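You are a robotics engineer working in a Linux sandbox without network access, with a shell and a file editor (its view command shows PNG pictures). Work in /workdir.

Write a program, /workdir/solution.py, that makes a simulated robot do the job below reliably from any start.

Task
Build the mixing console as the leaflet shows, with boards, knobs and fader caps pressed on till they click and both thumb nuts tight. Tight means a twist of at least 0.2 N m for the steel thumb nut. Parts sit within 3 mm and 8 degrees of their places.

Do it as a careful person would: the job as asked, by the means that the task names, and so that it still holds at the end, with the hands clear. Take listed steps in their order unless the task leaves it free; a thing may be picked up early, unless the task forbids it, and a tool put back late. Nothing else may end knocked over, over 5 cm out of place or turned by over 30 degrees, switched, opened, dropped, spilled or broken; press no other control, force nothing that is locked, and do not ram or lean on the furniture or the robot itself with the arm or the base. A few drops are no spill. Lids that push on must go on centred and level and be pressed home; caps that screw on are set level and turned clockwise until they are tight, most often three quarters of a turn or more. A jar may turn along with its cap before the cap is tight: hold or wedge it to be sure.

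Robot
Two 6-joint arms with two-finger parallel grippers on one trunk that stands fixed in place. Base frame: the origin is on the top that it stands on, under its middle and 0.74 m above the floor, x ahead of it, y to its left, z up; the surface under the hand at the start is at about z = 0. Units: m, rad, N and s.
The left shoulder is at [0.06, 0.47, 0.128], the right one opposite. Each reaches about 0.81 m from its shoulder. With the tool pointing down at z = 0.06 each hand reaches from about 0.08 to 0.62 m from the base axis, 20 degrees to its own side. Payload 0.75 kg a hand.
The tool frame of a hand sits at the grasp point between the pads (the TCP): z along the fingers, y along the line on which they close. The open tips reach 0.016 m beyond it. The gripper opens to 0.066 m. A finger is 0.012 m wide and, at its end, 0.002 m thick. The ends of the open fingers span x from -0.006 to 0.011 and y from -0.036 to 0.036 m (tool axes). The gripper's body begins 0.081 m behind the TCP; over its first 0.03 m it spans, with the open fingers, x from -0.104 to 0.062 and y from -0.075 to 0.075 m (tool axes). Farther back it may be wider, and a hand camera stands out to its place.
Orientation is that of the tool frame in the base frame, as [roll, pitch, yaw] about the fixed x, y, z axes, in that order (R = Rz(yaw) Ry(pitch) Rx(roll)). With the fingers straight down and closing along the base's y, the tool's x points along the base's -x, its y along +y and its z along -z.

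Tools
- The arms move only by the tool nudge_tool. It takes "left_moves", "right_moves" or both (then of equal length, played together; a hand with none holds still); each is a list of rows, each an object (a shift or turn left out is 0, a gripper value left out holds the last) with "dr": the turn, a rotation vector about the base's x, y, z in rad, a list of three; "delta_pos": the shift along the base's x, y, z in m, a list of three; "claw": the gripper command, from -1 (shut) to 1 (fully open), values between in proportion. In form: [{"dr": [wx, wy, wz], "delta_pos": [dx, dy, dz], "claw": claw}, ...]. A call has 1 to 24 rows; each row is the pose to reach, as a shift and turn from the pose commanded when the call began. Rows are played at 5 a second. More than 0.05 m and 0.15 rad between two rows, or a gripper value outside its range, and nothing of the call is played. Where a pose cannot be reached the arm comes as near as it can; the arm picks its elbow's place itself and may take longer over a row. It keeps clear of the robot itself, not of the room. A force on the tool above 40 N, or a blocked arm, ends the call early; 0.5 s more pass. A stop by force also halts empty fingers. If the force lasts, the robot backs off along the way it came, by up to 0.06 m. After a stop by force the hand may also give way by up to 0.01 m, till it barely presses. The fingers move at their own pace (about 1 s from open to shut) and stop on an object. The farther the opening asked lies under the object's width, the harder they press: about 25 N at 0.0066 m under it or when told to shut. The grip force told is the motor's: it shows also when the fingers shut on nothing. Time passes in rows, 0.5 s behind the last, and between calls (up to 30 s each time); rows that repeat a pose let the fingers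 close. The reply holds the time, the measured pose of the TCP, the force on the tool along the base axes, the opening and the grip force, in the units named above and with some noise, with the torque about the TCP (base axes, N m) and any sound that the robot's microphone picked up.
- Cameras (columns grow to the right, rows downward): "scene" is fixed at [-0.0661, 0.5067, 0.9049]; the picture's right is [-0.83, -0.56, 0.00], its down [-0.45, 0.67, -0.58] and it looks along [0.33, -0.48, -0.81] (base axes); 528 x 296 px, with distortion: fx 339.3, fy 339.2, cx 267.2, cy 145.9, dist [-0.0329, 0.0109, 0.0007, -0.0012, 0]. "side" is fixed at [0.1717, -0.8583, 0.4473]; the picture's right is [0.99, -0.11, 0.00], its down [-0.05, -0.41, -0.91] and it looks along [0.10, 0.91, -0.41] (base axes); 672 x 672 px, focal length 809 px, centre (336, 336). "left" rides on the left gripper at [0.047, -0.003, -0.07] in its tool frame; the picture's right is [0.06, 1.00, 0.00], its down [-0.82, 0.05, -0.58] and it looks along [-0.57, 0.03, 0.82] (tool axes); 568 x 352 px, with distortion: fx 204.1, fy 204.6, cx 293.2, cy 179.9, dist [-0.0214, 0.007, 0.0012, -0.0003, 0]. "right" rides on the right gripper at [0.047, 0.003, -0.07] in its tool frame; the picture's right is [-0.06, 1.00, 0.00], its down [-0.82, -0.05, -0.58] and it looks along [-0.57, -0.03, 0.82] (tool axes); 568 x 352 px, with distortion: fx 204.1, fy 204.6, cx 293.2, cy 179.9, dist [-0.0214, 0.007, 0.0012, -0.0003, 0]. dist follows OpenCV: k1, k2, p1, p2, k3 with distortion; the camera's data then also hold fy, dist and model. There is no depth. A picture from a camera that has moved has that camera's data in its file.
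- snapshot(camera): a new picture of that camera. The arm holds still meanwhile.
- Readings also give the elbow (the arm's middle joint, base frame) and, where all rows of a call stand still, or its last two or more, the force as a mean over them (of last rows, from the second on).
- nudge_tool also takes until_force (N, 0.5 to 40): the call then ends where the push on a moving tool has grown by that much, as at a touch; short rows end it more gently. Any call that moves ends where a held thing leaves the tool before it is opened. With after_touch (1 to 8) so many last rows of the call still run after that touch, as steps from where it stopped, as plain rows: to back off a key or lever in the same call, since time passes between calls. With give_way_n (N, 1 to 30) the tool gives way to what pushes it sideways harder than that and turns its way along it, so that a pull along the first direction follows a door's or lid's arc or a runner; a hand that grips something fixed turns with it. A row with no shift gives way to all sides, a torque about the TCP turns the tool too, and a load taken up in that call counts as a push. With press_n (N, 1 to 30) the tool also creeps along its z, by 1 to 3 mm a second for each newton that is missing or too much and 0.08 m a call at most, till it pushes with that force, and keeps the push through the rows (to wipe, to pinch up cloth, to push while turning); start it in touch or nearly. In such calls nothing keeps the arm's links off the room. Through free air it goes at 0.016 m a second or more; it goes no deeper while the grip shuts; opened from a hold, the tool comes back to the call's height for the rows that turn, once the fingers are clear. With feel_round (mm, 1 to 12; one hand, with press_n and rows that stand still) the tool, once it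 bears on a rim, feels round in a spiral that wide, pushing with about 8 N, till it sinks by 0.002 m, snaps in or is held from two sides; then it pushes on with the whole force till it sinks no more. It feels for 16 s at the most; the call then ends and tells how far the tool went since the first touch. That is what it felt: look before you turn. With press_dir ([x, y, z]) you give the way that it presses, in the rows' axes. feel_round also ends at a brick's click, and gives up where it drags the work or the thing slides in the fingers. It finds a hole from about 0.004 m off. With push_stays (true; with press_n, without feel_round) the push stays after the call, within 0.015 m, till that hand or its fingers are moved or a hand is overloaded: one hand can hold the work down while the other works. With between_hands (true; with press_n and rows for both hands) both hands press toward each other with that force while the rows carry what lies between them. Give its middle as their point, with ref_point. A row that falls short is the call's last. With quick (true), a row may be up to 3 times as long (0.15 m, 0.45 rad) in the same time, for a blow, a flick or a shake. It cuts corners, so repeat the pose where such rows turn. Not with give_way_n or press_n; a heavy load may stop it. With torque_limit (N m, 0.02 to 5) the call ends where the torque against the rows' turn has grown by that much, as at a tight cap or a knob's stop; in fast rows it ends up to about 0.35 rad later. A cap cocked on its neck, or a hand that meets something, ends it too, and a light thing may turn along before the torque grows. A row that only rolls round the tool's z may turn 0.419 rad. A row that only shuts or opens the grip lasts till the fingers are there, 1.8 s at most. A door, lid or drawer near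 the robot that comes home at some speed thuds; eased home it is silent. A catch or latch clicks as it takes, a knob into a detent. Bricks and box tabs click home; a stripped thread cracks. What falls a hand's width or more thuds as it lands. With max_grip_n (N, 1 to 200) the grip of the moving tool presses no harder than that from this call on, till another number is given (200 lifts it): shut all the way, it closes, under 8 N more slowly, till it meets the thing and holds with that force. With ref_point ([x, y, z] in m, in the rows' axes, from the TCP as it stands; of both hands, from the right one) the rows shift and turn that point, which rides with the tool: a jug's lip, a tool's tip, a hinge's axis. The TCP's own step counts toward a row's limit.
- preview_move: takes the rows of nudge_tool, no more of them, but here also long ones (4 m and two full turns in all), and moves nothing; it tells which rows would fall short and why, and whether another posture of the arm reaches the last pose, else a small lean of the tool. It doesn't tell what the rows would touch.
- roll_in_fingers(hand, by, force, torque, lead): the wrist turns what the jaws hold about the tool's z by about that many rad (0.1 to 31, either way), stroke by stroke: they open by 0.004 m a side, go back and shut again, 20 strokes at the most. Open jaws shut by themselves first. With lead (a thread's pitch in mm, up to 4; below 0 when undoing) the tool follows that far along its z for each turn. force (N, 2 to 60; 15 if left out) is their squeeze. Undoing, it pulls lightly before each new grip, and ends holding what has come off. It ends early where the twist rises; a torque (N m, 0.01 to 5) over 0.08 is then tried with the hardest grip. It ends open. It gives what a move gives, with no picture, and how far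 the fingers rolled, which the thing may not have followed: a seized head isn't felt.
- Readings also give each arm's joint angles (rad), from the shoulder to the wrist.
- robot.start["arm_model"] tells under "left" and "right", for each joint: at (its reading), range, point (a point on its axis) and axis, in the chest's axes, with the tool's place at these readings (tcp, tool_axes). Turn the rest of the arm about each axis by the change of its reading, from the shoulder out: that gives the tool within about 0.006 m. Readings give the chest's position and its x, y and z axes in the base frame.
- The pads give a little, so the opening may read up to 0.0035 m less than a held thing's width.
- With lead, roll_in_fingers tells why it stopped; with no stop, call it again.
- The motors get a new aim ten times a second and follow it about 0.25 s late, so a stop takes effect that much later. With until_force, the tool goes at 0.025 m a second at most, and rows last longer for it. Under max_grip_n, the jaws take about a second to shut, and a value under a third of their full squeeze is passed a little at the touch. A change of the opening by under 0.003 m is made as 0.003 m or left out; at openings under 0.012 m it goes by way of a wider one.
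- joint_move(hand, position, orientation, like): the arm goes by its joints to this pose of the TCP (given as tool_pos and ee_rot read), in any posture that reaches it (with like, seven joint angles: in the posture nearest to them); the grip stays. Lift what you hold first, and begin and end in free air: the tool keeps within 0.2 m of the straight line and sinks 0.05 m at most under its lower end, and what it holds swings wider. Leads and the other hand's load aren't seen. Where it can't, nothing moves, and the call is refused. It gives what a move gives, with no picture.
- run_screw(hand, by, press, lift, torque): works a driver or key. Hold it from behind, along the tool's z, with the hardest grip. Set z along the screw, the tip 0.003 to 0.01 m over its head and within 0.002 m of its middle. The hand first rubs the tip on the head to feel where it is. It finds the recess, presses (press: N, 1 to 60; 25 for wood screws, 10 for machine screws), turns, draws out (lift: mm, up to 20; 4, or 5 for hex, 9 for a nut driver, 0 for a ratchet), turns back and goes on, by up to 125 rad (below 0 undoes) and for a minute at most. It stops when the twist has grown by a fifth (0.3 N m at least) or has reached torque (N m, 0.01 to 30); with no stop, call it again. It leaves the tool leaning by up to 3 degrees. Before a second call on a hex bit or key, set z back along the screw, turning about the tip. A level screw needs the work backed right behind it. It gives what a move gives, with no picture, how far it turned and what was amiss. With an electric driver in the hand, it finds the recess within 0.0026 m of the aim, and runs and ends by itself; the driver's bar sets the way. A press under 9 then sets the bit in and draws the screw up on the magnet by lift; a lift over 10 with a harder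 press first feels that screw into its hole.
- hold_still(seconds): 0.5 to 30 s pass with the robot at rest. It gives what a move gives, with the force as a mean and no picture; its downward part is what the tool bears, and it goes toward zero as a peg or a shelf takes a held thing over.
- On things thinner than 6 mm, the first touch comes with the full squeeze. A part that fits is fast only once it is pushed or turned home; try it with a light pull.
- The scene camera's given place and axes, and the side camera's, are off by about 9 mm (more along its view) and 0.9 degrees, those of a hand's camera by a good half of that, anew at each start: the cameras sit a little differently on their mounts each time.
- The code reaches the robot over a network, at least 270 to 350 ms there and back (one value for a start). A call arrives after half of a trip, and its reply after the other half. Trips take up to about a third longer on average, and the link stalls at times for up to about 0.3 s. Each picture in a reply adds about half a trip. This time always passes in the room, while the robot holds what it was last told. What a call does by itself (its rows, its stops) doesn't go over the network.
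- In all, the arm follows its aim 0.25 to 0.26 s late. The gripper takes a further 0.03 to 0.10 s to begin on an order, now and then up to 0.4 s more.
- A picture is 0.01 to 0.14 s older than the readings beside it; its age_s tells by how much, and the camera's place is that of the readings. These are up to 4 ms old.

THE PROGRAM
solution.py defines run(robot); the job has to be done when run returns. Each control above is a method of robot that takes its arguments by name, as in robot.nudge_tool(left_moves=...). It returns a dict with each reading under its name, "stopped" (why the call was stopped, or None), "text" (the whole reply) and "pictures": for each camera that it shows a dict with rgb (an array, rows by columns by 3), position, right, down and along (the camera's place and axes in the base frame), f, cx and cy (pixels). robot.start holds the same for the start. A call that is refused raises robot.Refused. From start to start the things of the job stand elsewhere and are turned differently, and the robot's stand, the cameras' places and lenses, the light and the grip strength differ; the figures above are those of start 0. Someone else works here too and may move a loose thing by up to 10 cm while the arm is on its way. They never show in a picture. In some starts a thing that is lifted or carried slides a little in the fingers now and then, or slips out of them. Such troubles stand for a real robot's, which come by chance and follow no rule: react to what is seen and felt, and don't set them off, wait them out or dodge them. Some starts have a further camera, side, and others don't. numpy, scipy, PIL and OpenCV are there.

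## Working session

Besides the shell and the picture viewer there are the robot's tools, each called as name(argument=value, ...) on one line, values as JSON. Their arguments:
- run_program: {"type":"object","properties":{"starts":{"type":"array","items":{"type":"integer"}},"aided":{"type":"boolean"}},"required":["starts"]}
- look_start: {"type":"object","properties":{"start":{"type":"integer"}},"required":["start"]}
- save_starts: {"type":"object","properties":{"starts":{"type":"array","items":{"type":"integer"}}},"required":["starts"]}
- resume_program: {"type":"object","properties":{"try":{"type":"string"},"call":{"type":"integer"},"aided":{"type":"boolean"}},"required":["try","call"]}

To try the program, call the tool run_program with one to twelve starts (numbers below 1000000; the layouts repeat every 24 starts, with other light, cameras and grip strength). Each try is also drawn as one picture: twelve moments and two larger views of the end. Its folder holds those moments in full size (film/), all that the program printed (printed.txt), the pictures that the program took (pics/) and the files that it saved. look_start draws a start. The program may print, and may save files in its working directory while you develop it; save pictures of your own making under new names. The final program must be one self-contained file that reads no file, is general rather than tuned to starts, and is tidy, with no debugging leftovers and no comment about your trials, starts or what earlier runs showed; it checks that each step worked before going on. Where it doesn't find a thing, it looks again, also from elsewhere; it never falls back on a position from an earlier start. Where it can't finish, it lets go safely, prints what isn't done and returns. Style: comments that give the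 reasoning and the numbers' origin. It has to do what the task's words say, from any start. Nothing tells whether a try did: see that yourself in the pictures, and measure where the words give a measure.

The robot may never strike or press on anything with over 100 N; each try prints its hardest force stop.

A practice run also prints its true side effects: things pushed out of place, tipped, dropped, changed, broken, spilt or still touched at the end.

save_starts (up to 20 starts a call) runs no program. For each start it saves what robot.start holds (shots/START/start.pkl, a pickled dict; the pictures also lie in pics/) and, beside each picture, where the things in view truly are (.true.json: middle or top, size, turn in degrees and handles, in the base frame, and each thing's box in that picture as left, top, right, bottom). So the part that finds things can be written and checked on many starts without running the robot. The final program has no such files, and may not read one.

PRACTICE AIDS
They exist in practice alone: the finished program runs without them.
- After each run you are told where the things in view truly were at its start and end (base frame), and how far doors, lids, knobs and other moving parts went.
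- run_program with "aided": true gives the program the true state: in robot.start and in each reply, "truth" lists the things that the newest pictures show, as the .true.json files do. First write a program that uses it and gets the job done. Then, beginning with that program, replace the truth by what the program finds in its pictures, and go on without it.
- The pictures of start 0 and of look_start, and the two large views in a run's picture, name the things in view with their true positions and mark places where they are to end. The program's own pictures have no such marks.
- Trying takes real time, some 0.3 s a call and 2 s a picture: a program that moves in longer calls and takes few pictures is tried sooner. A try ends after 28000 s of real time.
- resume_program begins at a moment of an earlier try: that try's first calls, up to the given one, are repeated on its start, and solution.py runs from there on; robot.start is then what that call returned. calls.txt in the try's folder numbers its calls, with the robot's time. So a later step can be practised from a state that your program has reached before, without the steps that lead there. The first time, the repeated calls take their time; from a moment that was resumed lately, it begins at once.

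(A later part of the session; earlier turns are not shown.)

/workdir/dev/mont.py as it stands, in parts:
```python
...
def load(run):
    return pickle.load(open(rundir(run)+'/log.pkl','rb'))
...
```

```bash
cd /workdir && cat src/a_geom.py src/b_shape.py src/d_view.py src/e_fingers.py
```

```text
import itertools

import cv2
import numpy as np
from scipy.spatial.transform import Rotation

MM = 1e-3
DEG = np.pi / 180
HANDS = ("left", "right")
UP = np.array([0.0, 0.0, 1.0])


# ---------------------------------------------------------------------------
# Poses. A pose is a 4x4 matrix; a small change of pose is a 6-vector: a
# rotation vector, then a shift.
# ---------------------------------------------------------------------------

def turn(vector):
    return Rotation.from_rotvec(vector).as_matrix()


def turn_of(matrix):
    return Rotation.from_matrix(matrix).as_rotvec()


def pose(place=(0, 0, 0), axes=None, yaw=0.0):
    result = np.eye(4)
    result[:3, :3] = turn(UP * yaw) if axes is None else axes
    result[:3, 3] = place
    return result


def inverse(frame):
    return pose(-frame[:3, :3].T @ frame[:3, 3], frame[:3, :3].T)


def apply(frame, points):
    return np.asarray(points, float) @ frame[:3, :3].T + frame[:3, 3]


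def twist(change):
    return pose(change[3:], turn(change[:3]))


def twist_of(frame):
    return np.r_[turn_of(frame[:3, :3]), frame[:3, 3]]


def adjoint(frame):
    """Takes a small change given in the frame's own axes to its parent's."""
    result = np.zeros((6, 6))
    result[:3, :3] = result[3:, 3:] = frame[:3, :3]
    result[3:, :3] = np.cross(frame[:3, 3], frame[:3, :3].T).T
    return result


def raised(frame, height):
    return pose(frame[:3, 3] + UP * height, frame[:3, :3])


def yaw_of(frame):
    return np.arctan2(frame[1, 0] - frame[0, 1], frame[0, 0] + frame[1, 1])


def tilt_of(frame):
    return np.arccos(np.clip(frame[2, 2], -1, 1))


def wrap(angle, period=2 * np.pi):
    return (angle + period / 2) % period - period / 2


def norm(vectors):
    return np.linalg.norm(vectors, axis=-1)


def spread(degrees, millimetres):
    """Covariance of a pose from its deviations (one number, or one for each axis)."""
    return np.diag(np.r_[np.ones(3) * degrees * DEG, np.ones(3) * millimetres * MM] ** 2)


# ---------------------------------------------------------------------------
# Shapes: upright boxes and cylinders with a colour for top and sides.
# ---------------------------------------------------------------------------

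def box(x, y, width, depth, foot, top, colour, side=None, traced=True, is_round=False):
    """A solid in mm. One that isn't traced only hides what lies behind it."""
    if side is None:
        side = 0.5 * np.array(colour)  # the light comes from above
    return ((x, y, (foot + top) / 2), (width / 2, depth / 2, (top - foot) / 2),
            is_round, colour, side, traced)


def cylinder(x, y, diameter, foot, top, colour, side=None, traced=True):
    return box(x, y, diameter, diameter, foot, top, colour, side, traced, True)


def patch(x, y, width, depth, level, colour, traced=True):
    """A print or a hole: a solid too thin to have sides."""
    return box(x, y, width, depth, level, level + 0.02, colour, colour, traced)


def disc(x, y, diameter, level, colour, traced=True):
    return cylinder(x, y, diameter, level, level + 0.02, colour, colour, traced)


class Shape:
    def __init__(self, solids):
        middle, half, self.round, self.top, self.side, self.traced = (
            np.array(column) for column in zip(*solids))
        self.middle, self.half = middle * MM, half * MM
        self.low = (self.middle - self.half).min(axis=0)
        self.high = (self.middle + self.half).max(axis=0)
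        self.centre = (self.low + self.high) / 2
        self.radius = norm(self.high - self.centre)
        self.corners = np.array(list(itertools.product(*zip(self.low, self.high))))
        self.fixed_edges = self._join(
            edge for index in np.flatnonzero(self.traced) for edge in self._rims(index))

    @staticmethod
    def _join(edges):
        return [np.concatenate(column) for column in zip(*edges)]

    @staticmethod
    def _line(index, middle, along, half):
        """Points 1 mm apart, their directions, their solid, their number on the edge."""
        count = max(1, int(2 * half / MM) - 1)
        steps = np.arange(count) - (count - 1) / 2
        return (middle + np.outer(steps * MM, along), np.tile(along, (count, 1)),
                np.full(count, index), np.arange(count))

    def _rims(self, index):
        middle, half, axes = self.middle[index], self.half[index], np.eye(3)
        levels = (1, -1) if half[2] > 0.1 * MM else (1,)
        for level in levels:
            centre = middle + UP * level * half[2]
            if self.round[index]:
                count = int(2 * np.pi * half[0] / MM)
                angle = np.arange(count) * 2 * np.pi / count
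                out = np.c_[np.cos(angle), np.sin(angle), np.zeros(count)]
                yield centre + out * half[0], np.cross(UP, out), np.full(count, index), np.arange(count)
                continue
            for axis, sign in itertools.product((0, 1), (1, -1)):
                yield self._line(index, centre + sign * half * axes[1 - axis], axes[axis], half[axis])
        if not self.round[index] and half[2] > 2 * MM:
            for signs in itertools.product((1, -1), (1, -1), (0,)):
                yield self._line(index, middle + half * signs, UP, half[2])

    def edges(self, eye):
        """All edges, with the cylinders' outlines as they lie when seen from the eye."""
        edges = [self.fixed_edges]
        for index in np.flatnonzero(self.traced & self.round & (self.half[:, 2] > 2 * MM)):
            away, radius = (eye - self.middle[index])[:2], self.half[index, 0]
            if norm(away) > radius:
                for sign in (1, -1):
                    angle = np.arctan2(away[1], away[0]) + sign * np.arccos(radius / norm(away))
                    middle = self.middle[index] + radius * np.array([np.cos(angle), np.sin(angle), 0])
                    edges.append(self._line(index, middle, UP, self.half[index, 2]))
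        return self._join(edges)

    def cast(self, eye, rays):
        """For each ray the multiple of it at which it meets the shape, and the colour there."""
        depth, colour = np.full(len(rays), np.inf), np.zeros((len(rays), 3))
        rays = np.where(np.abs(rays) < 1e-9, 1e-9, rays)
        offset = self.middle - eye
        # Only a ray that meets a solid's bounding sphere gets the exact test.
        along = (rays / norm(rays)[:, None]) @ offset.T
        ray, solid = np.nonzero(along ** 2 > norm(offset) ** 2 - norm(self.half) ** 2)
        if not len(ray):
            return depth, colour
        way, offset, half = rays[ray], offset[solid], self.half[solid]
        enter, leave = offset / way - half / np.abs(way), offset / way + half / np.abs(way)
        wall_in, wall_out = enter[:, :2].max(axis=1), leave[:, :2].min(axis=1)
        flat = (way[:, :2] ** 2).sum(axis=1)
        nearest = (way[:, :2] * offset[:, :2]).sum(axis=1) / flat
        chord = nearest ** 2 - ((offset[:, :2] ** 2).sum(axis=1) - half[:, 0] ** 2) / flat
        chord = np.sign(chord) * np.sqrt(np.abs(chord))
        wall_in = np.where(self.round[solid], nearest - chord, wall_in)
        wall_out = np.where(self.round[solid], nearest + chord, wall_out)
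        first = np.maximum(wall_in, enter[:, 2])
        hits = np.flatnonzero((first <= np.minimum(wall_out, leave[:, 2])) & (first > 0))
        hits = hits[np.argsort(-first[hits])]  # the nearest hit is written last
        on_top = (enter[hits, 2] >= wall_in[hits]) & (way[hits, 2] < 0)
        depth[ray[hits]] = first[hits]
        colour[ray[hits]] = np.where(on_top[:, None], self.top[solid[hits]], self.side[solid[hits]])
        return depth, colour


# ---------------------------------------------------------------------------
# Fitting a shape's edges to a picture.
# ---------------------------------------------------------------------------

# Brightness and two colour differences. Colour counts more, since shadows
# change little but the brightness.
OPPONENT = np.array([[0.33, 0.34, 0.33], [0.8, -0.8, 0.0], [0.45, 0.45, -0.9]], np.float32)


class View:
    """One picture with its lens. Points are given in the camera's frame."""

    def __init__(self, picture):
        self.rgb = np.asarray(picture["rgb"], np.uint8)
        self.size = np.array(self.rgb.shape[1::-1])
        self.focal = np.array([picture["f"], picture.get("fy", picture["f"])])
        self.centre = np.array([picture["cx"], picture["cy"]])
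        self.dist = np.array(picture.get("dist", np.zeros(5)), float)
        self.smooth = cv2.GaussianBlur(self.rgb.astype(np.float32), (0, 0), 0.7)
        self.open = np.ones(self.rgb.shape[:2], np.uint8)  # 0 where the fingers are

    def project(self, points):
        depth = np.maximum(points[..., 2], 1e-3)
        x, y = np.clip(points[..., 0] / depth, -3, 3), np.clip(points[..., 1] / depth, -3, 3)
        k1, k2, p1, p2, k3 = self.dist
        r2 = x * x + y * y
        gain = 1 + r2 * (k1 + r2 * (k2 + r2 * k3))
        bent = np.stack([x * gain + 2 * p1 * x * y + p2 * (r2 + 2 * x * x),
                         y * gain + 2 * p2 * x * y + p1 * (r2 + 2 * y * y)], axis=-1)
        return bent * self.focal + self.centre

    def rays(self, pixels):
        flat = (np.asarray(pixels, float).reshape(-1, 1, 2) - self.centre) / self.focal
        flat = cv2.undistortPoints(flat, np.eye(3), self.dist).reshape(-1, 2)
        return np.c_[flat, np.ones(len(flat))]

    def shows(self, pixels):
        inside = ((pixels > 2) & (pixels < self.size - 3)).all(axis=-1)
        index = np.clip(np.rint(pixels), 0, self.size - 1).astype(int)
        return inside & (self.open[index[..., 1], index[..., 0]] > 0)

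    def colours(self, pixels):
        """Colours at a two-dimensional array of pixel positions."""
        return cv2.remap(self.smooth, pixels.astype(np.float32), None, cv2.INTER_LINEAR,
                         borderMode=cv2.BORDER_REPLICATE)


def cast_all(bodies, rays, background):
    """Casts rays from the camera at (shape, pose in the camera's frame) pairs."""
    depth, colour = np.full(len(rays), np.inf), np.tile(np.asarray(background, float), (len(rays), 1))
    for shape, frame in bodies:
        near, tint = shape.cast(inverse(frame)[:3, 3], rays @ frame[:3, :3])
        closer = near < depth
        depth[closer], colour[closer] = near[closer], tint[closer]
    return depth, colour


class Trace:
    """Edge points of a body that a view should show, and the colours on their two sides."""

    def __init__(self, points, along, before, after):
        self.points, self.along, self.before, self.after = points, along, before, after

    def __len__(self):
        return len(self.points)

    def locate(self, view, frame):
        """The points' pixels, and unit vectors across the edges."""
        pixels = view.project(apply(frame, self.points))
        step = view.project(apply(frame, self.points + 0.1 * MM * self.along)) - pixels
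        return pixels, np.c_[-step[:, 1], step[:, 0]] / np.maximum(norm(step), 1e-9)[:, None]

    def slopes(self, view, frame, pixels, across):
        """How far each edge moves across itself (pixels) with a change of the body's pose."""
        moved = view.project(apply(frame, self.points[None] + 1e-5 * np.eye(3)[:, None]))
        shift = ((moved - pixels) * across).sum(axis=2).T / 1e-5
        return np.c_[np.cross(self.points, shift), shift]


def trace(view, shape, frame, others, background, gap=3.0):
    """Picks the visible edges with some contrast, a point about every gap pixels."""
    points, along, solid, number = shape.edges(inverse(frame)[:3, 3])
    seen = apply(frame, points)
    pixels = view.project(seen)
    step = view.project(apply(frame, points + MM * along)) - pixels
    stride = np.maximum(1, np.rint(gap / np.maximum(norm(step), 0.01))).astype(int)
    keep = np.flatnonzero((number % stride == stride // 2) & (seen[:, 2] > 0.02) & view.shows(pixels))
    bodies = [(shape, frame)] + list(others)
    if len(keep):
        depth, _ = cast_all(bodies, seen[keep], background)
        keep = keep[(1 - depth) * norm(seen[keep]) < 0.4 * MM]
    if not len(keep):
        return Trace(*np.zeros((4, 0, 3)))
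    across = np.c_[-step[keep, 1], step[keep, 0]] / np.maximum(norm(step[keep]), 1e-9)[:, None]
    # A face narrower than the blur has no edge of its own, so each side has to
    # keep its colour for two pixels.
    beside = pixels[keep] + np.array([-2.0, -0.6, 0.6, 2.0])[:, None, None] * across
    colour = cast_all(bodies, view.rays(beside), background)[1].reshape(4, -1, 3)
    change = norm(np.diff(colour, axis=0) @ OPPONENT.T)
    clear = (change[1] > 25) & (np.maximum(change[0], change[2]) < 0.6 * change[1])
    result = Trace(points[keep][clear], along[keep][clear], colour[1][clear], colour[2][clear])
    result.solid = solid[keep][clear]  #DEV
    return result


def edge_candidates(view, edges, pixels, across, reach):
    """Searches across each edge for steps of the expected colours.

    Returns up to three offsets (pixels) for each point, and their worth from 0 to 1.
    """
    offsets = np.arange(-reach - 2, reach + 2.25, 0.5)
    line = pixels[:, None] + offsets[None, :, None] * across[:, None]
    profile = view.colours(line) @ OPPONENT.T
    expected = (edges.after - edges.before) @ OPPONENT.T
    size = norm(expected)
    slope = profile[:, 4:] - profile[:, :-4]
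    match = (slope * (expected / size[:, None])[:, None]).sum(axis=2)
    low, mid, high = match[:, :-2], match[:, 1:-1], match[:, 2:]
    # In a shadow both sides are darker, and so the step is smaller.
    light = (profile[:, 3:-3, 0] + 10) / ((edges.after + edges.before).mean(axis=1)[:, None] / 2 + 10)
    strength = np.clip(mid / (0.4 * size[:, None] * np.clip(light, 0.5, 1.2)), 0, 1)
    likeness = np.clip(mid / (norm(slope[:, 1:-1]) + 1e-6), 0, 1)
    worth = (strength * likeness) ** 2 * ((mid > low) & (mid >= high) & (mid > 4))
    worth = worth * view.shows(line[:, 3:-3])
    best = np.argsort(-worth, axis=1)[:, :3]
    low, mid, high, worth = (np.take_along_axis(a, best, axis=1) for a in (low, mid, high, worth))
    fraction = np.clip(0.5 * (high - low) / np.maximum(2 * mid - low - high, 1e-6), -0.5, 0.5)
    return offsets[3:-3][best] + 0.5 * fraction, worth


EDGE_NOISE = 1.0  # pixels; more than one point's scatter, as neighbours err together


class Fit:
    """A body's pose in the camera's frame, and how well the picture bears it out."""

    def __init__(self, frame, information=None, pull=None, share=0.0, count=0):
        self.frame = frame
        self.information, self.pull = information, pull  # the edges' normal equations there
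        self.share, self.count = share, count  # share of the count of edge points that match


def fit_edges(view, make_trace, start, prior, covariance, reaches=(6, 3)):
    """Moves a body from start till its edges lie on the picture's.

    Each point may belong to any step near it or to none; the tolerance shrinks
    as the pose settles. The prior holds what the picture can't tell.
    """
    frame, stiffness = start, np.linalg.inv(covariance)
    for reach in reaches:
        edges = make_trace(frame)
        if len(edges) < 6:
            return Fit(frame)
        pixels, across = edges.locate(view, frame)
        slopes = edges.slopes(view, frame, pixels, across)
        offsets, worth = edge_candidates(view, edges, pixels, across, reach)
        back = stiffness @ twist_of(inverse(frame) @ prior)
        change = np.zeros(6)
        for tolerance in np.geomspace(0.6 * reach, max(0.45, 0.12 * reach), 7):
            miss = offsets - (slopes @ change)[:, None]
            belief = worth * np.exp(-0.5 * (miss / tolerance) ** 2)
            belief /= belief.sum(axis=1, keepdims=True) + 0.15
            noise = max(EDGE_NOISE, tolerance) ** 2
            information = (slopes.T * belief.sum(axis=1)) @ slopes / noise
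            pull = slopes.T @ (belief * offsets).sum(axis=1) / noise
            change = np.linalg.solve(information + stiffness, pull + back)
        frame = frame @ twist(change)
    matched = ((np.abs(miss) < 1.0) & (worth > 0.12)).any(axis=1)
    result = Fit(frame, information, pull - information @ change, matched.mean(), len(edges))
    result.dev = dict(edges=edges, w=belief.sum(1), miss=(belief * (offsets - (slopes @ change)[:, None])).sum(1) / (belief.sum(1) + 1e-9), slopes=slopes, matched=matched)  #DEV
    return result


def best_guess(view, edges, frame, changes, width):
    """Of many changes of a pose, the one with the right colours width pixels beside its edges."""
    pick = np.unique(np.linspace(0, len(edges) - 1, 70).astype(int))
    turns = frame[:3, :3] @ turn(changes[:, :3])
    seen = edges.points[pick] @ turns.transpose(0, 2, 1) + apply(frame, changes[:, 3:])[:, None]
    pixels = view.project(seen.astype(np.float32))
    across = edges.locate(view, frame)[1][pick] * width
    step = (view.colours(pixels + across) - view.colours(pixels - across)) @ OPPONENT.T
    expected = (edges.after - edges.before)[pick] @ OPPONENT.T
    match = np.maximum((step * expected).sum(axis=2) / norm(expected), 0)
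    score = np.minimum(match / (0.35 * norm(expected)), 1) * (match / (norm(step) + 1e-6)) ** 2
    return frame @ twist(changes[np.argmax((score * view.shows(pixels)).sum(axis=1))])


GUESSES = np.vstack([np.zeros(6), np.random.default_rng(0).normal(size=(899, 6))])


def search(view, make_trace, frame, covariance):
    """Tries poses all over what the covariance allows, then closer round the best one."""
    scales, axes = np.linalg.eigh(covariance)
    root = axes * np.sqrt(np.maximum(scales, 0))
    for _ in range(4):
        edges = make_trace(frame)
        if len(edges) < 6:
            break
        doubt = np.percentile(norm(edges.slopes(view, frame, *edges.locate(view, frame)) @ root), 75)
        if doubt < 1.8:
            break
        guesses = GUESSES[:int(np.clip(15 * doubt ** 2, 100, len(GUESSES)))]
        frame = best_guess(view, edges, frame, 1.3 * guesses @ root.T, np.clip(0.45 * doubt, 1.5, 7))
        root = root * 0.4
    return frame


# ---------------------------------------------------------------------------
# The fingers as their own camera sees them. They tell how the camera sits on
# its mount, and they hide part of each picture.
# ---------------------------------------------------------------------------

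# Straight outline edges of the finger on the tool's +y side (mm, tool axes, y
# from its pad), triangulated from pictures at several openings: along the
# back, across the tip, and along the far side of the pad.
FINGER_EDGES = np.array([[[18.0, 25.15, -36.15], [7.55, 1.75, 17.1]],
                         [[4.6, -0.08, 17.2], [-4.7, -0.07, 15.6]],
                         [[-2.8, 0.08, 14.8], [-29.3, 7.5, -56.75]]])
# The stretch of each edge that is clear of corners and of the finger's root.
FINGER_STRETCHES = (np.linspace(0.35, 0.95, 24), np.linspace(0.2, 0.8, 8), np.linspace(0.05, 0.9, 30))
# The rounded root of the finger, which stands out towards the camera.
FINGER_ROOT = np.array([[21.8, 5.6, -44.9], [22.2, 25.6, -43.6], [23.3, 26.4, -49.5],
                        [20.1, 25.9, -56.6], [14.2, 27.0, -57.6], [13.5, 28.0, -66.0], [10.0, 7.0, -66.0]])


def on_finger(points, side, opening):
    return (points * MM + [0, opening / 2, 0]) * [1, side, 1]


def finger_trace(view, tool, opening):
    """The fingers' edges in the tool's frame; tool is that frame in the camera's."""
    points, along = [], []
    for side in (1, -1):
        for (start, end), stretch in zip(on_finger(FINGER_EDGES, side, opening), FINGER_STRETCHES):
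            points.append(start + np.outer(stretch, end - start))
            along.append(np.tile(side * (end - start) / norm(end - start), (len(stretch), 1)))
    points, along = np.concatenate(points), np.concatenate(along)
    keep = view.shows(view.project(apply(tool, points)))
    dark, behind = np.full((keep.sum(), 3), 35.0), np.full((keep.sum(), 3), 125.0)
    result = Trace(points[keep], along[keep], dark, behind)
    result.keep = keep  #DEV
    return result


def hide_fingers(view, tool, opening):
    for side in (1, -1):
        edges = view.project(apply(tool, on_finger(FINGER_EDGES.reshape(-1, 3), side, opening)))
        root = view.project(apply(tool, on_finger(FINGER_ROOT, side, opening)))
        for corners in (np.vstack([edges, root[-2:]]), root):
            hull = cv2.convexHull(np.rint(corners).astype(np.int32))
            cv2.fillConvexPoly(view.open, hull, 0)
            cv2.polylines(view.open, [hull], True, 0, 5)
```

```bash
cd /workdir && cat dev/base0.py dev/e2.py dev/mont.py dev/lib.py dev/pmodels.py dev/ba0.py
```

```text
import numpy as np, pickle, time, cv2
from scipy.spatial.transform import Rotation as Ro
np.set_printoptions(precision=4,suppress=True,linewidth=200)
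D=np.diag([-1.,1,-1])
SH={'left':np.array([.06,.47,.128]),'right':np.array([.06,-.47,.128])}
def Rz(a): return Ro.from_euler('z',a,degrees=True).as_matrix()
def Ry(a): return Ro.from_euler('y',a,degrees=True).as_matrix()
def Rx(a): return Ro.from_euler('x',a,degrees=True).as_matrix()
def ori(yaw=0,pitch=0,roll=0): return Rz(yaw)@Ry(pitch)@Rx(roll)@D
def reach(h,p,R): return np.linalg.norm(np.array(p)-.2*R[:,2]-SH[h])
class Bot:
    def __init__(s,robot):
        s.robot=robot; s.r=robot.start; s.log=[]; s.pics=[]
    def pos(s,h): return np.array(s.r[h+'_tool_pos'])
    def rot(s,h): return Ro.from_euler('xyz',s.r[h+'_ee_rot']).as_matrix()
    def call(s,name,**k):
        t=time.time(); r=getattr(s.robot,name)(**k)
        if 'time_s' in r: s.r=r
        s.log.append((name,k,{a:b for a,b in r.items() if a!='pictures'},time.time()-t)); return r
    def snap(s,c,tag=''):
        r=s.call('snapshot',camera=c); p=dict(r['pictures'][c]); p['cam']=c; p['tag']=tag
        p['read']={a:b for a,b in s.r.items() if a not in('pictures','text')}; p['truth']=r.get('truth'); s.pics.append(p); return p
    def rel(s,h,d=(0,0,0),w=(0,0,0),claw=None,step=.03,hold=0,**k):
        d=np.array(d,float);w=np.array(w,float)
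        n=int(max(1,np.ceil(np.linalg.norm(d)/step),np.ceil(np.linalg.norm(w)/.14)))
        if n+hold>24:
            s.rel(h,d/2,w/2,claw,step,0,**k); return s.rel(h,d/2,w/2,claw,step,hold,**k)
        rows=[dict(delta_pos=list(d*min(1,(i+1)/n)),dr=list(w*min(1,(i+1)/n))) for i in range(n+hold)]
        if claw is not None: rows[0]['claw']=claw
        return s.call('nudge_tool',**{h+'_moves':rows},**k)
    def go(s,h,p,R=None,n=1,**k):
        if R is None: R=s.rot(h)
        for i in range(n):
            r=s.rel(h,np.array(p)-s.pos(h),Ro.from_matrix(R@s.rot(h).T).as_rotvec(),**k)
            if r['stopped']: print('stopped',r['stopped'])
        return r
    def save(s):
        pickle.dump(dict(log=s.log,pics=s.pics),open('log.pkl','wb'))
def run(robot):
    b=Bot(robot)
    try: main(b)
    finally: b.save()
def main(b):
    import os; print(os.getcwd(),os.cpu_count(),os.path.exists('/workdir/dev'),time.time())
    T=b.robot.start['truth']
    def th(n,i=0): return [t for t in T if t['name'].startswith(n)][i]
    def view(h,c,z,yaw,pitch=0,roll=0,tag='',back=0):
        # camera axis through c
        R=ori(yaw,pitch,roll); cam=R@np.array([.047,0,-.07]); ax=R@np.array([-np.sin(.38),0,np.cos(.38)])
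        c=np.array(c); t=(z+cam[2]-c[2])/-ax[2]; p=c-t*ax-cam
        if reach(h,p,R)>.595: print('skip',tag); return
        b.go(h,p,R,1,hold=2); b.snap(h,tag)
    b.go('left',[.25,.33,.2],ori())
    b.snap('scene'); b.snap('side')
    c=th('console case')['centre']
    for h,sg in (('right',-1),('left',1)):
        y0=-sg*45
        view(h,c,.2,0,tag='case')
        for cl in (.5,0,-.4,-.7,-1,1):
            b.rel(h,claw=cl,hold=3); b.snap(h,'finger')
        for yaw in (0,y0,2*y0,3*y0): view(h,c,.12,yaw,tag='case')
        for dx,dy in ((-.05,.08),(.05,.08),(.05,0),(-.05,0)):
            for yaw in (0,2*y0): view(h,np.array(c)+[dx,sg*dy,0],.085,yaw,tag='case')
        view(h,c,.085,0,-25,tag='case'); view(h,c,.085,2*y0,-25,tag='case')
        names=('green ch','needle','red fader','steel') if h=='right' else ('face','console knob')
        for n in names:
            t=th(n); z=t['size'][2]+.035
            b.rel(h,[0,0,.04])
            view(h,t['centre'],.13,0,tag=n)
            for yaw,pitch in ((0,0),(0,-30),(y0,0),(2*y0,0),(2*y0,-30),(y0,18)): view(h,t['centre'],z,yaw,pitch,tag=n)
            if n=='face':
                for dx,dy in ((-.05,.08),(.05,.08),(.05,-.08),(-.05,-.08)):
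                    for yaw in (0,2*y0): view(h,np.array(t['centre'])+[dx,dy,0],.065,yaw,tag=n)
        b.rel(h,[0,0,.08]); b.go(h,[.25,.33*sg,.2],ori())
    print(time.time())
import pickle,cv2,sys,numpy as np,glob
def rundir(run):
    a=str(run).split('.')
    return glob.glob(f'/workdir/runs/{int(a[0]):03d}_'+('start'+a[1] if len(a)>1 else '*'))[0]
def load(run):
    return pickle.load(open(rundir(run)+'/log.pkl','rb'))
def mont(ims,cols=3,out='/workdir/v/a.png'):
    ims=list(ims)
    h=max(i.shape[0] for i in ims);w=max(i.shape[1] for i in ims)
    ims=[cv2.copyMakeBorder(i,0,h-i.shape[0],0,w-i.shape[1],0) for i in ims]
    while len(ims)%cols: ims.append(ims[0]*0)
    cv2.imwrite(out,np.vstack([np.hstack(ims[i:i+cols]) for i in range(0,len(ims),cols)])[...,::-1])
if __name__=='__main__':
    L=load(sys.argv[1]); idx=eval(sys.argv[2]); cols=int(sys.argv[3]); sc=float(sys.argv[4]); rot=len(sys.argv)>5
    ims=[]
    for i in idx:
        im=cv2.resize(L['pics'][i]['rgb'],None,fx=sc,fy=sc,interpolation=cv2.INTER_CUBIC)
        if rot: im=im[::-1,::-1].copy()
        cv2.putText(im,f"{i} {L['pics'][i]['tag']}",(5,15),0,.5,(255,0,255)); ims.append(im)
    mont(ims,cols)
import sys,glob,os,pickle
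sys.path.insert(0,'/workdir/dev')
from mont import *
for f in sorted(glob.glob('/workdir/src/[a-y]_*.py')): exec(compile(open(f).read(),f,'exec'))
np.set_printoptions(precision=3,suppress=True,linewidth=200)
from scipy.optimize import least_squares
def campose(p):
    R=np.array([p['right'],p['down'],p['along']]).T; u,_,v=np.linalg.svd(R); return pose(p['position'],u@v)
def toolpose(r,h): return pose(r[h+'_tool_pos'],Rotation.from_euler('xyz',r[h+'_ee_rot']).as_matrix())
from lib import *
COL=dict(red=(195,55,50),yellow=(225,185,45),green=(45,135,65),blue=(50,90,185))
BLACK,STEEL,CREAM,SLATE,BRASS,WOOD,WHITE,MAT=(35,35,35),(190,190,190),(215,210,190),(75,75,82),(200,160,65),(120,85,70),(235,235,230),(115,140,122)
LANES=(-60,-20,20,60)
PP=dict(
case=dict(sy=-18,sw=26,sl=72,cy=-1,cw=20,cl=5,ch=8,px=11,py0=-66,py1=30,pd=8,ph=8,ind=3.5,inh=15,chx=127,chw=12,chl=165,chh=30,wy=81,wt=3,wh=25,std=6,sth=48,stx=100,sty=58,hxd=11.5,hxh=25,fy=58,fw=49.6,fl=31.6,ft=2.5,fh=8,tx=-97,ty=-50,td=32,th=17,kx=98,ky0=35,ky1=55,kd=13,kh=19),
plate=dict(w=240,l=165,sy=-31,sw=5,sl=54,hy=14,hd=9,sd=7.2,wy=58,ww=42,wl=24,ly=-71,lw=24,ll=8,hx=103,hdy=29,hw=10,hl=64,h0=17,h1=27),
board=dict(w=34,l=108,t=1.6,hx=-11,hy=48,hd=5.5,fy=-13,fw=12,fl=60,fh=11,sw=2,sl=50,lw=2,ll=8,ly=-23,lh=28,py=32,pw=14,pl=14,ph=11,sd=6,sh=32,cx=4,cy=46,cw=9,cl=7,ch=3),
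meter=dict(w=48,l=30,h=21,dw=43,dl=21,dy=2),
cap=dict(w=14,l=22,h=13,sw=1.3,sl=12.5),
knob=dict(d=17.5,h=15.5,d2=15.5,td=12),
nut=dict(d=25,z0=4,hd=6.2,bd=16))
def model(kind,col=None):
    class P: pass
    P.__dict__; p=P(); p.__dict__.update(PP[kind])
    if kind=='case':
        S=[box(0,0,244,163,0,3,SLATE,traced=False)]
        for x,c in zip(LANES,COL.values()):
            S+=[patch(x,p.sy,p.sw,p.sl,3,c),box(x,p.cy,p.cw,p.cl,3,p.ch,(55,55,55))]
            for y in (p.py0,p.py1):
                S+=[cylinder(x+d,y,p.pd,3,p.ph,BRASS,(60,45,20)) for d in(p.px,-p.px)]+[cylinder(x-p.px,y,p.ind,p.ph,p.inh,(90,80,70),(70,55,40))]
        for s in(1,-1):
            S+=[box(s*p.chx,0,p.chw,p.chl,0,p.chh,WOOD,(50,35,25)),box(0,s*p.wy,242,p.wt,0,p.wh,SLATE),
                cylinder(s*p.stx,-s*p.sty,p.std,p.hxh,p.sth,STEEL,(150,145,135)),cylinder(s*p.stx,-s*p.sty,p.hxd,3,p.hxh,(170,165,155),(55,55,52)),
                box(s*(p.fw+p.ft)/2,p.fy,p.ft,p.fl+2*p.ft,3,p.fh,(55,55,55),(20,20,20))]
            S+=[box(s*15,p.fy+t*(p.fl+p.ft)/2,21,p.ft,3,p.fh,(55,55,55),(20,20,20)) for t in(1,-1)]
        S+=[cylinder(p.tx,p.ty,p.td,3,p.th,(175,100,50),(70,35,15))]+[cylinder(p.kx,y,p.kd,3,p.kh,(55,60,115),(20,20,50)) for y in(p.ky0,p.ky1)]
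    if kind=='plate':
        H=(85,105,92)
        S=[box(0,0,p.w,p.l,0,2,CREAM),patch(0,p.wy,p.ww,p.wl,2,H)]
        for x,c in zip(LANES,COL.values()): S+=[patch(x,p.sy,p.sw,p.sl,2,H),disc(x,p.hy,p.hd,2,H),patch(x,p.ly,p.lw,p.ll,2,c)]
        for s in(1,-1):
            S+=[disc(s*100,-s*58,p.sd,2,H),box(s*p.hx,s*p.hdy,p.hw,p.hl,p.h0,p.h1,(195,195,200),(140,138,128))]+[box(s*p.hx,s*p.hdy+t*27,8,8,2,p.h0,STEEL,(140,138,128),False) for t in(1,-1)]
    if kind=='board':
        c=COL[col]
        S=[box(0,0,p.w,p.l,0,p.t,c),disc(p.hx,p.hy,p.hd,p.t,(95,115,100)),disc(p.hx,-p.hy,p.hd,p.t,(95,115,100)),box(0,p.fy,p.fw,p.fl,p.t,p.fh,(215,215,215),.6*np.array(c)+20),patch(0,p.fy,p.sw,p.sl,p.fh,BLACK),
           box(0,p.ly,p.lw,p.ll,p.fh,p.lh,STEEL,(110,108,90)),box(0,p.py,p.pw,p.pl,p.t,p.ph,(45,80,65)),cylinder(0,p.py,p.sd,p.ph,p.sh,STEEL,(150,150,145)),box(p.cx,p.cy,p.cw,p.cl,p.t,p.ch,(50,50,50))]
    if kind=='meter': S=[box(0,0,p.w,p.l,0,p.h,(50,48,48)),patch(0,p.dy,p.dw,p.dl,p.h,(240,230,185)),patch(11,5,8,3,p.h+.02,COL['red'],False)]
    if kind=='cap': c=COL[col]; S=[box(0,0,p.w,p.l,0,p.h,c,.62*np.array(c)-12),patch(0,0,p.sl,p.sw,p.h,WHITE)]
    if kind=='knob': S=[cylinder(0,0,p.d,0,p.h,BLACK,(28,28,28)),cylinder(0,0,p.d2,p.h,17,BLACK,BLACK),disc(0,0,p.td,17,(175,175,175))]
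    if kind=='nut': S=[cylinder(0,0,p.d,p.z0,14,(185,182,180),(95,105,95)),cylinder(0,0,p.bd,0,p.z0,STEEL,(50,60,50),False),disc(0,0,p.hd,14,BLACK)]
    return Shape(S)
def kind_of(n):
    for k,v in (('case','case'),('face','plate'),('board','board'),('meter','meter'),('cap','cap'),('knob','knob'),('nut','nut')):
        if k in n: return v,(n.split()[0] if v in('board','cap') else None)
def true_pose(t):
    T=pose([t['centre'][0],t['centre'][1],t['foot_top_z'][0]],yaw=t['yaw']*DEG)
    return T@pose([0,-.0015,0]) if 'case' in t['name'] else T
NOM={h:twist(np.r_[w,.0472,y,-.0701]) for h,w,y in(('left',(-.4894,-.4620,1.4603),-.0028),('right',(-.4686,-.4978,1.5754),.0028))}
def mount_of(pics,h):
    A=adjoint(NOM[h]); C=A@spread(.4,np.array([3,3,7]))@A.T; T0=inverse(NOM[h])
    g=[(View(q),q['read'][h+'_opening']) for q in pics if q['cam']==h and q['tag']=='finger' and q['read'][h+'_opening']>.005][::-1]
    v,o=g[0]; mk=lambda T:finger_trace(v,T,o); T=search(v,mk,T0,C); T=fit_edges(v,mk,T,T0,C,(12,6,3)).frame
    for v,o in g:
        f=fit_edges(v,lambda T:finger_trace(v,T,o),T,T0,C); T=T0=f.frame; C=np.linalg.inv(np.linalg.inv(C)+f.information)
    return inverse(T)
def draw(im,v,f,sc):
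    if not hasattr(f,'dev'): return
    px,ac=f.dev['edges'].locate(v,f.frame)
    for p,m in zip(px,f.dev['matched']): cv2.circle(im,tuple(np.rint(((p+.5)*sc-.5)*8).astype(int)),8,(0,255,255) if m else (255,0,255),-1,cv2.LINE_AA,3)
from pmodels import *
import time
obs=[]; ims=[]; mounts={}
for s in (2,3,7,20):
    L=load(f'6.{s}')
    for h in HANDS:
        M=mounts[s,h]=mount_of(L['pics'],h); corr=np.eye(4); first=True
        for i,q in enumerate(L['pics']):
            if q['cam']!=h or q['tag']=='finger': continue
            v=View(q); hide_fingers(v,inverse(M),q['read'][h+'_opening']); W=campose(q)@inverse(NOM[h])
            im=cv2.resize(v.rgb//(2-v.open[...,None]),None,fx=1.7,fy=1.7,interpolation=cv2.INTER_CUBIC); t0=time.time(); out=[]
            for t in sorted(q['truth'],key=lambda t:-t['size'][1]):
                k,c=kind_of(t['name']); sh=model(k,c); T0=inverse(W@corr@M)@true_pose(t)
                big=k in('case','plate')
                if norm(T0[:3,3])>(.33 if big else .2): continue
                mk=lambda T:trace(v,sh,T,[],MAT)
                if len(mk(T0))<(150 if big else 20): continue
                A=adjoint(inverse(M@T0)); C=A@(spread(3,5) if first else spread(2,4))@A.T
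                T=search(v,mk,T0,C); f=fit_edges(v,mk,T,T0,C,(8,4,3))
                if f.share<.6 and big:
                    T=search(v,mk,f.frame,C); f=fit_edges(v,mk,T,T0,C,(8,4,3))
                draw(im,v,f,1.7); out.append((k,round(float(f.share),2),f.count))
                if f.share>.55:
                    obs.append(dict(s=s,i=i,h=h,k=k,c=c,T=f.frame,T0=T0,C=C,t=t))
                    if big and f.count>250: corr=inverse(W)@true_pose(t)@inverse(M@f.frame); first=False
            if s==20 and i%3==0: print(s,h,i,out,round(time.time()-t0,2),twist_of(corr)*np.r_[[1/DEG]*3,[1e3]*3])
            if s==20 and i in(8,15,20,23,27,42,72,86): ims.append(im)
mont(ims,2); pickle.dump((obs,mounts),open('dev/obs.pkl','wb'))
import collections; print(collections.Counter((o['s'],o['k']) for o in obs))
```

```bash
cd /workdir && python3 dev/mont.py 6.20 '[8,15,20,23,27,42]' 2 1.6 && python3 -c "
import sys; sys.path.insert(0,'dev')
from mont import *
L=load('6.20')
print([(i,p['cam'][0],p['tag']) for i,p in enumerate(L['pics'])])
for t in L['pics'][0]['truth']: print(t)
"; ls runs/005_start0 runs/005_start0/pics | head -50; ls v
```

```text
[(0, 's', ''), (1, 's', ''), (2, 'r', 'finger'), (3, 'r', 'finger'), (4, 'r', 'finger'), (5, 'r', 'finger'), (6, 'r', 'finger'), (7, 'r', 'finger'), (8, 'r', 'case'), (9, 'r', 'case'), (10, 'r', 'case'), (11, 'r', 'case'), (12, 'r', 'case'), (13, 'r', 'case'), (14, 'r', 'case'), (15, 'r', 'case'), (16, 'r', 'case'), (17, 'r', 'case'), (18, 'r', 'case'), (19, 'r', 'case'), (20, 'r', 'case'), (21, 'r', 'case'), (22, 'r', 'green ch'), (23, 'r', 'green ch'), (24, 'r', 'green ch'), (25, 'r', 'green ch'), (26, 'r', 'green ch'), (27, 'r', 'green ch'), (28, 'r', 'green ch'), (29, 'r', 'needle'), (30, 'r', 'needle'), (31, 'r', 'needle'), (32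, 'r', 'needle'), (33, 'r', 'needle'), (34, 'r', 'needle'), (35, 'r', 'needle'), (36, 'r', 'red fader'), (37, 'r', 'red fader'), (38, 'r', 'red fader'), (39, 'r', 'red fader'), (40, 'r', 'red fader'), (41, 'r', 'red fader'), (42, 'r', 'red fader'), (43, 'r', 'steel'), (44, 'r', 'steel'), (45, 'r', 'steel'), (46, 'r', 'steel'), (47, 'r', 'steel'), (48, 'r', 'steel'), (49, 'l', 'case'), (50, 'l', 'finger'), (51, 'l', 'finger'), (52, 'l', 'finger'), (53, 'l', 'finger'), (54, 'l', 'finger'), (55, 'l', 'finger'), (56, 'l', 'case'), (57, 'l', 'case'), (58, 'l', 'case'), (59, 'l', 'case'), (60, 'l', 'case'), (61, 'l', 'case'), (62, 'l', 'case'), (63, 'l', 'case'), (64, 'l', 'case'), (65, 'l', 'case'), (66, 'l', 'case'), (67, 'l', 'case'), (68, 'l', 'case'), (69, 'l', 'case'), (70, 'l', 'face'), (71, 'l', 'face'), (72, 'l', 'face'), (73, 'l', 'face'), (74, 'l', 'face'), (75, 'l', 'face'), (76, 'l', 'face'), (77, 'l', 'face'), (78, 'l', 'face'), (79, 'l', 'face'), (80, 'l', 'face'), (81, 'l', 'face'), (82, 'l', 'face'), (83, 'l', 'face'), (84, 'l', 'face'), (85, 'l', 'console knob'), (86, 'l', 'console knob'), (87, 'l', 'console knob'), (88, 'l', 'console knob'), (89, 'l', 'console knob'), (90, 'l', 'console knob'), (91, 'l', 'console knob')]
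{'name': 'console case', 'centre': [0.273, 0.039, 0.024], 'size': [0.266, 0.168, 0.048], 'yaw': -87.0, 'tilt': 0, 'foot_top_z': [0.0, 0.048]}
{'name': 'needle meter', 'centre': [0.376, -0.363, 0.011], 'size': [0.048, 0.03, 0.021], 'yaw': -54.0, 'tilt': 0, 'foot_top_z': [0.0, 0.021]}
{'name': 'faceplate', 'centre': [0.274, 0.34, 0.014], 'size': [0.24, 0.165, 0.027], 'yaw': -95.0, 'tilt': 0, 'foot_top_z': [0.0, 0.027], 'handles': [[0.254, 0.445, 0.022], [0.293, 0.235, 0.022]]}
{'name': 'red channel board', 'centre': [0.22, -0.204, 0.016], 'size': [0.034, 0.108, 0.032], 'yaw': -82.0, 'tilt': 0, 'foot_top_z': [0.0, 0.032]}
{'name': 'yellow channel board', 'centre': [0.216, -0.145, 0.016], 'size': [0.034, 0.108, 0.032], 'yaw': -92.0, 'tilt': 0, 'foot_top_z': [0.0, 0.032]}
{'name': 'green channel board', 'centre': [0.214, -0.269, 0.016], 'size': [0.034, 0.108, 0.032], 'yaw': -93.0, 'tilt': 0, 'foot_top_z': [0.0, 0.032]}
{'name': 'blue channel board', 'centre': [0.218, -0.35, 0.016], 'size': [0.034, 0.108, 0.032], 'yaw': -67.0, 'tilt': 0, 'foot_top_z': [0.0, 0.032]}
{'name': 'steel thumb nut', 'centre': [0.398, -0.05, 0.007], 'size': [0.026, 0.026, 0.014], 'yaw': -109.0, 'tilt': 0, 'foot_top_z': [0.0, 0.014]}
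{'name': 'steel thumb nut', 'centre': [0.398, -0.171, 0.007], 'size': [0.026, 0.026, 0.014], 'yaw': -98.0, 'tilt': 0, 'foot_top_z': [0.0, 0.014]}
{'name': 'red fader cap', 'centre': [0.325, -0.172, 0.007], 'size': [0.014, 0.022, 0.013], 'yaw': -96.0, 'tilt': 0, 'foot_top_z': [0.0, 0.013]}
{'name': 'console knob', 'centre': [0.439, 0.244, 0.009], 'size': [0.018, 0.018, 0.017], 'yaw': -81.0, 'tilt': 0, 'foot_top_z': [0.0, 0.017]}
{'name': 'yellow fader cap', 'centre': [0.404, -0.266, 0.007], 'size': [0.014, 0.022, 0.013], 'yaw': -94.0, 'tilt': 0, 'foot_top_z': [0.0, 0.013]}
{'name': 'console knob', 'centre': [0.471, 0.391, 0.009], 'size': [0.018, 0.018, 0.017], 'yaw': -66.0, 'tilt': 0, 'foot_top_z': [0.0, 0.017]}
{'name': 'green fader cap', 'centre': [0.332, -0.125, 0.007], 'size': [0.014, 0.022, 0.013], 'yaw': -93.0, 'tilt': 0, 'foot_top_z': [0.0, 0.013]}
{'name': 'console knob', 'centre': [0.501, 0.245, 0.009], 'size': [0.018, 0.018, 0.017], 'yaw': -121.0, 'tilt': 0, 'foot_top_z': [0.0, 0.017]}
{'name': 'blue fader cap', 'centre': [0.397, -0.226, 0.007], 'size': [0.014, 0.022, 0.013], 'yaw': -93.0, 'tilt': 0, 'foot_top_z': [0.0, 0.013]}
runs/005_start0:
calls.txt
film
film.png
log.pkl
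pics
printed.txt
solution.py

runs/005_start0/pics:
000_left.json
000_left.png
000_right.json
000_right.png
000_scene.json
000_scene.png
000_side.json
000_side.png
004_left.json
004_left.png
008_left.json
008_left.png
011_left.json
011_left.png
015_left.json
015_left.png
018_left.json
018_left.png
022_left.json
022_left.png
027_right.json
027_right.png
030_right.json
030_right.png
034_right.json
034_right.png
039_right.json
039_right.png
a.png
b.png
lay.png
m_left.png
m_scene.png
m_side.png
```

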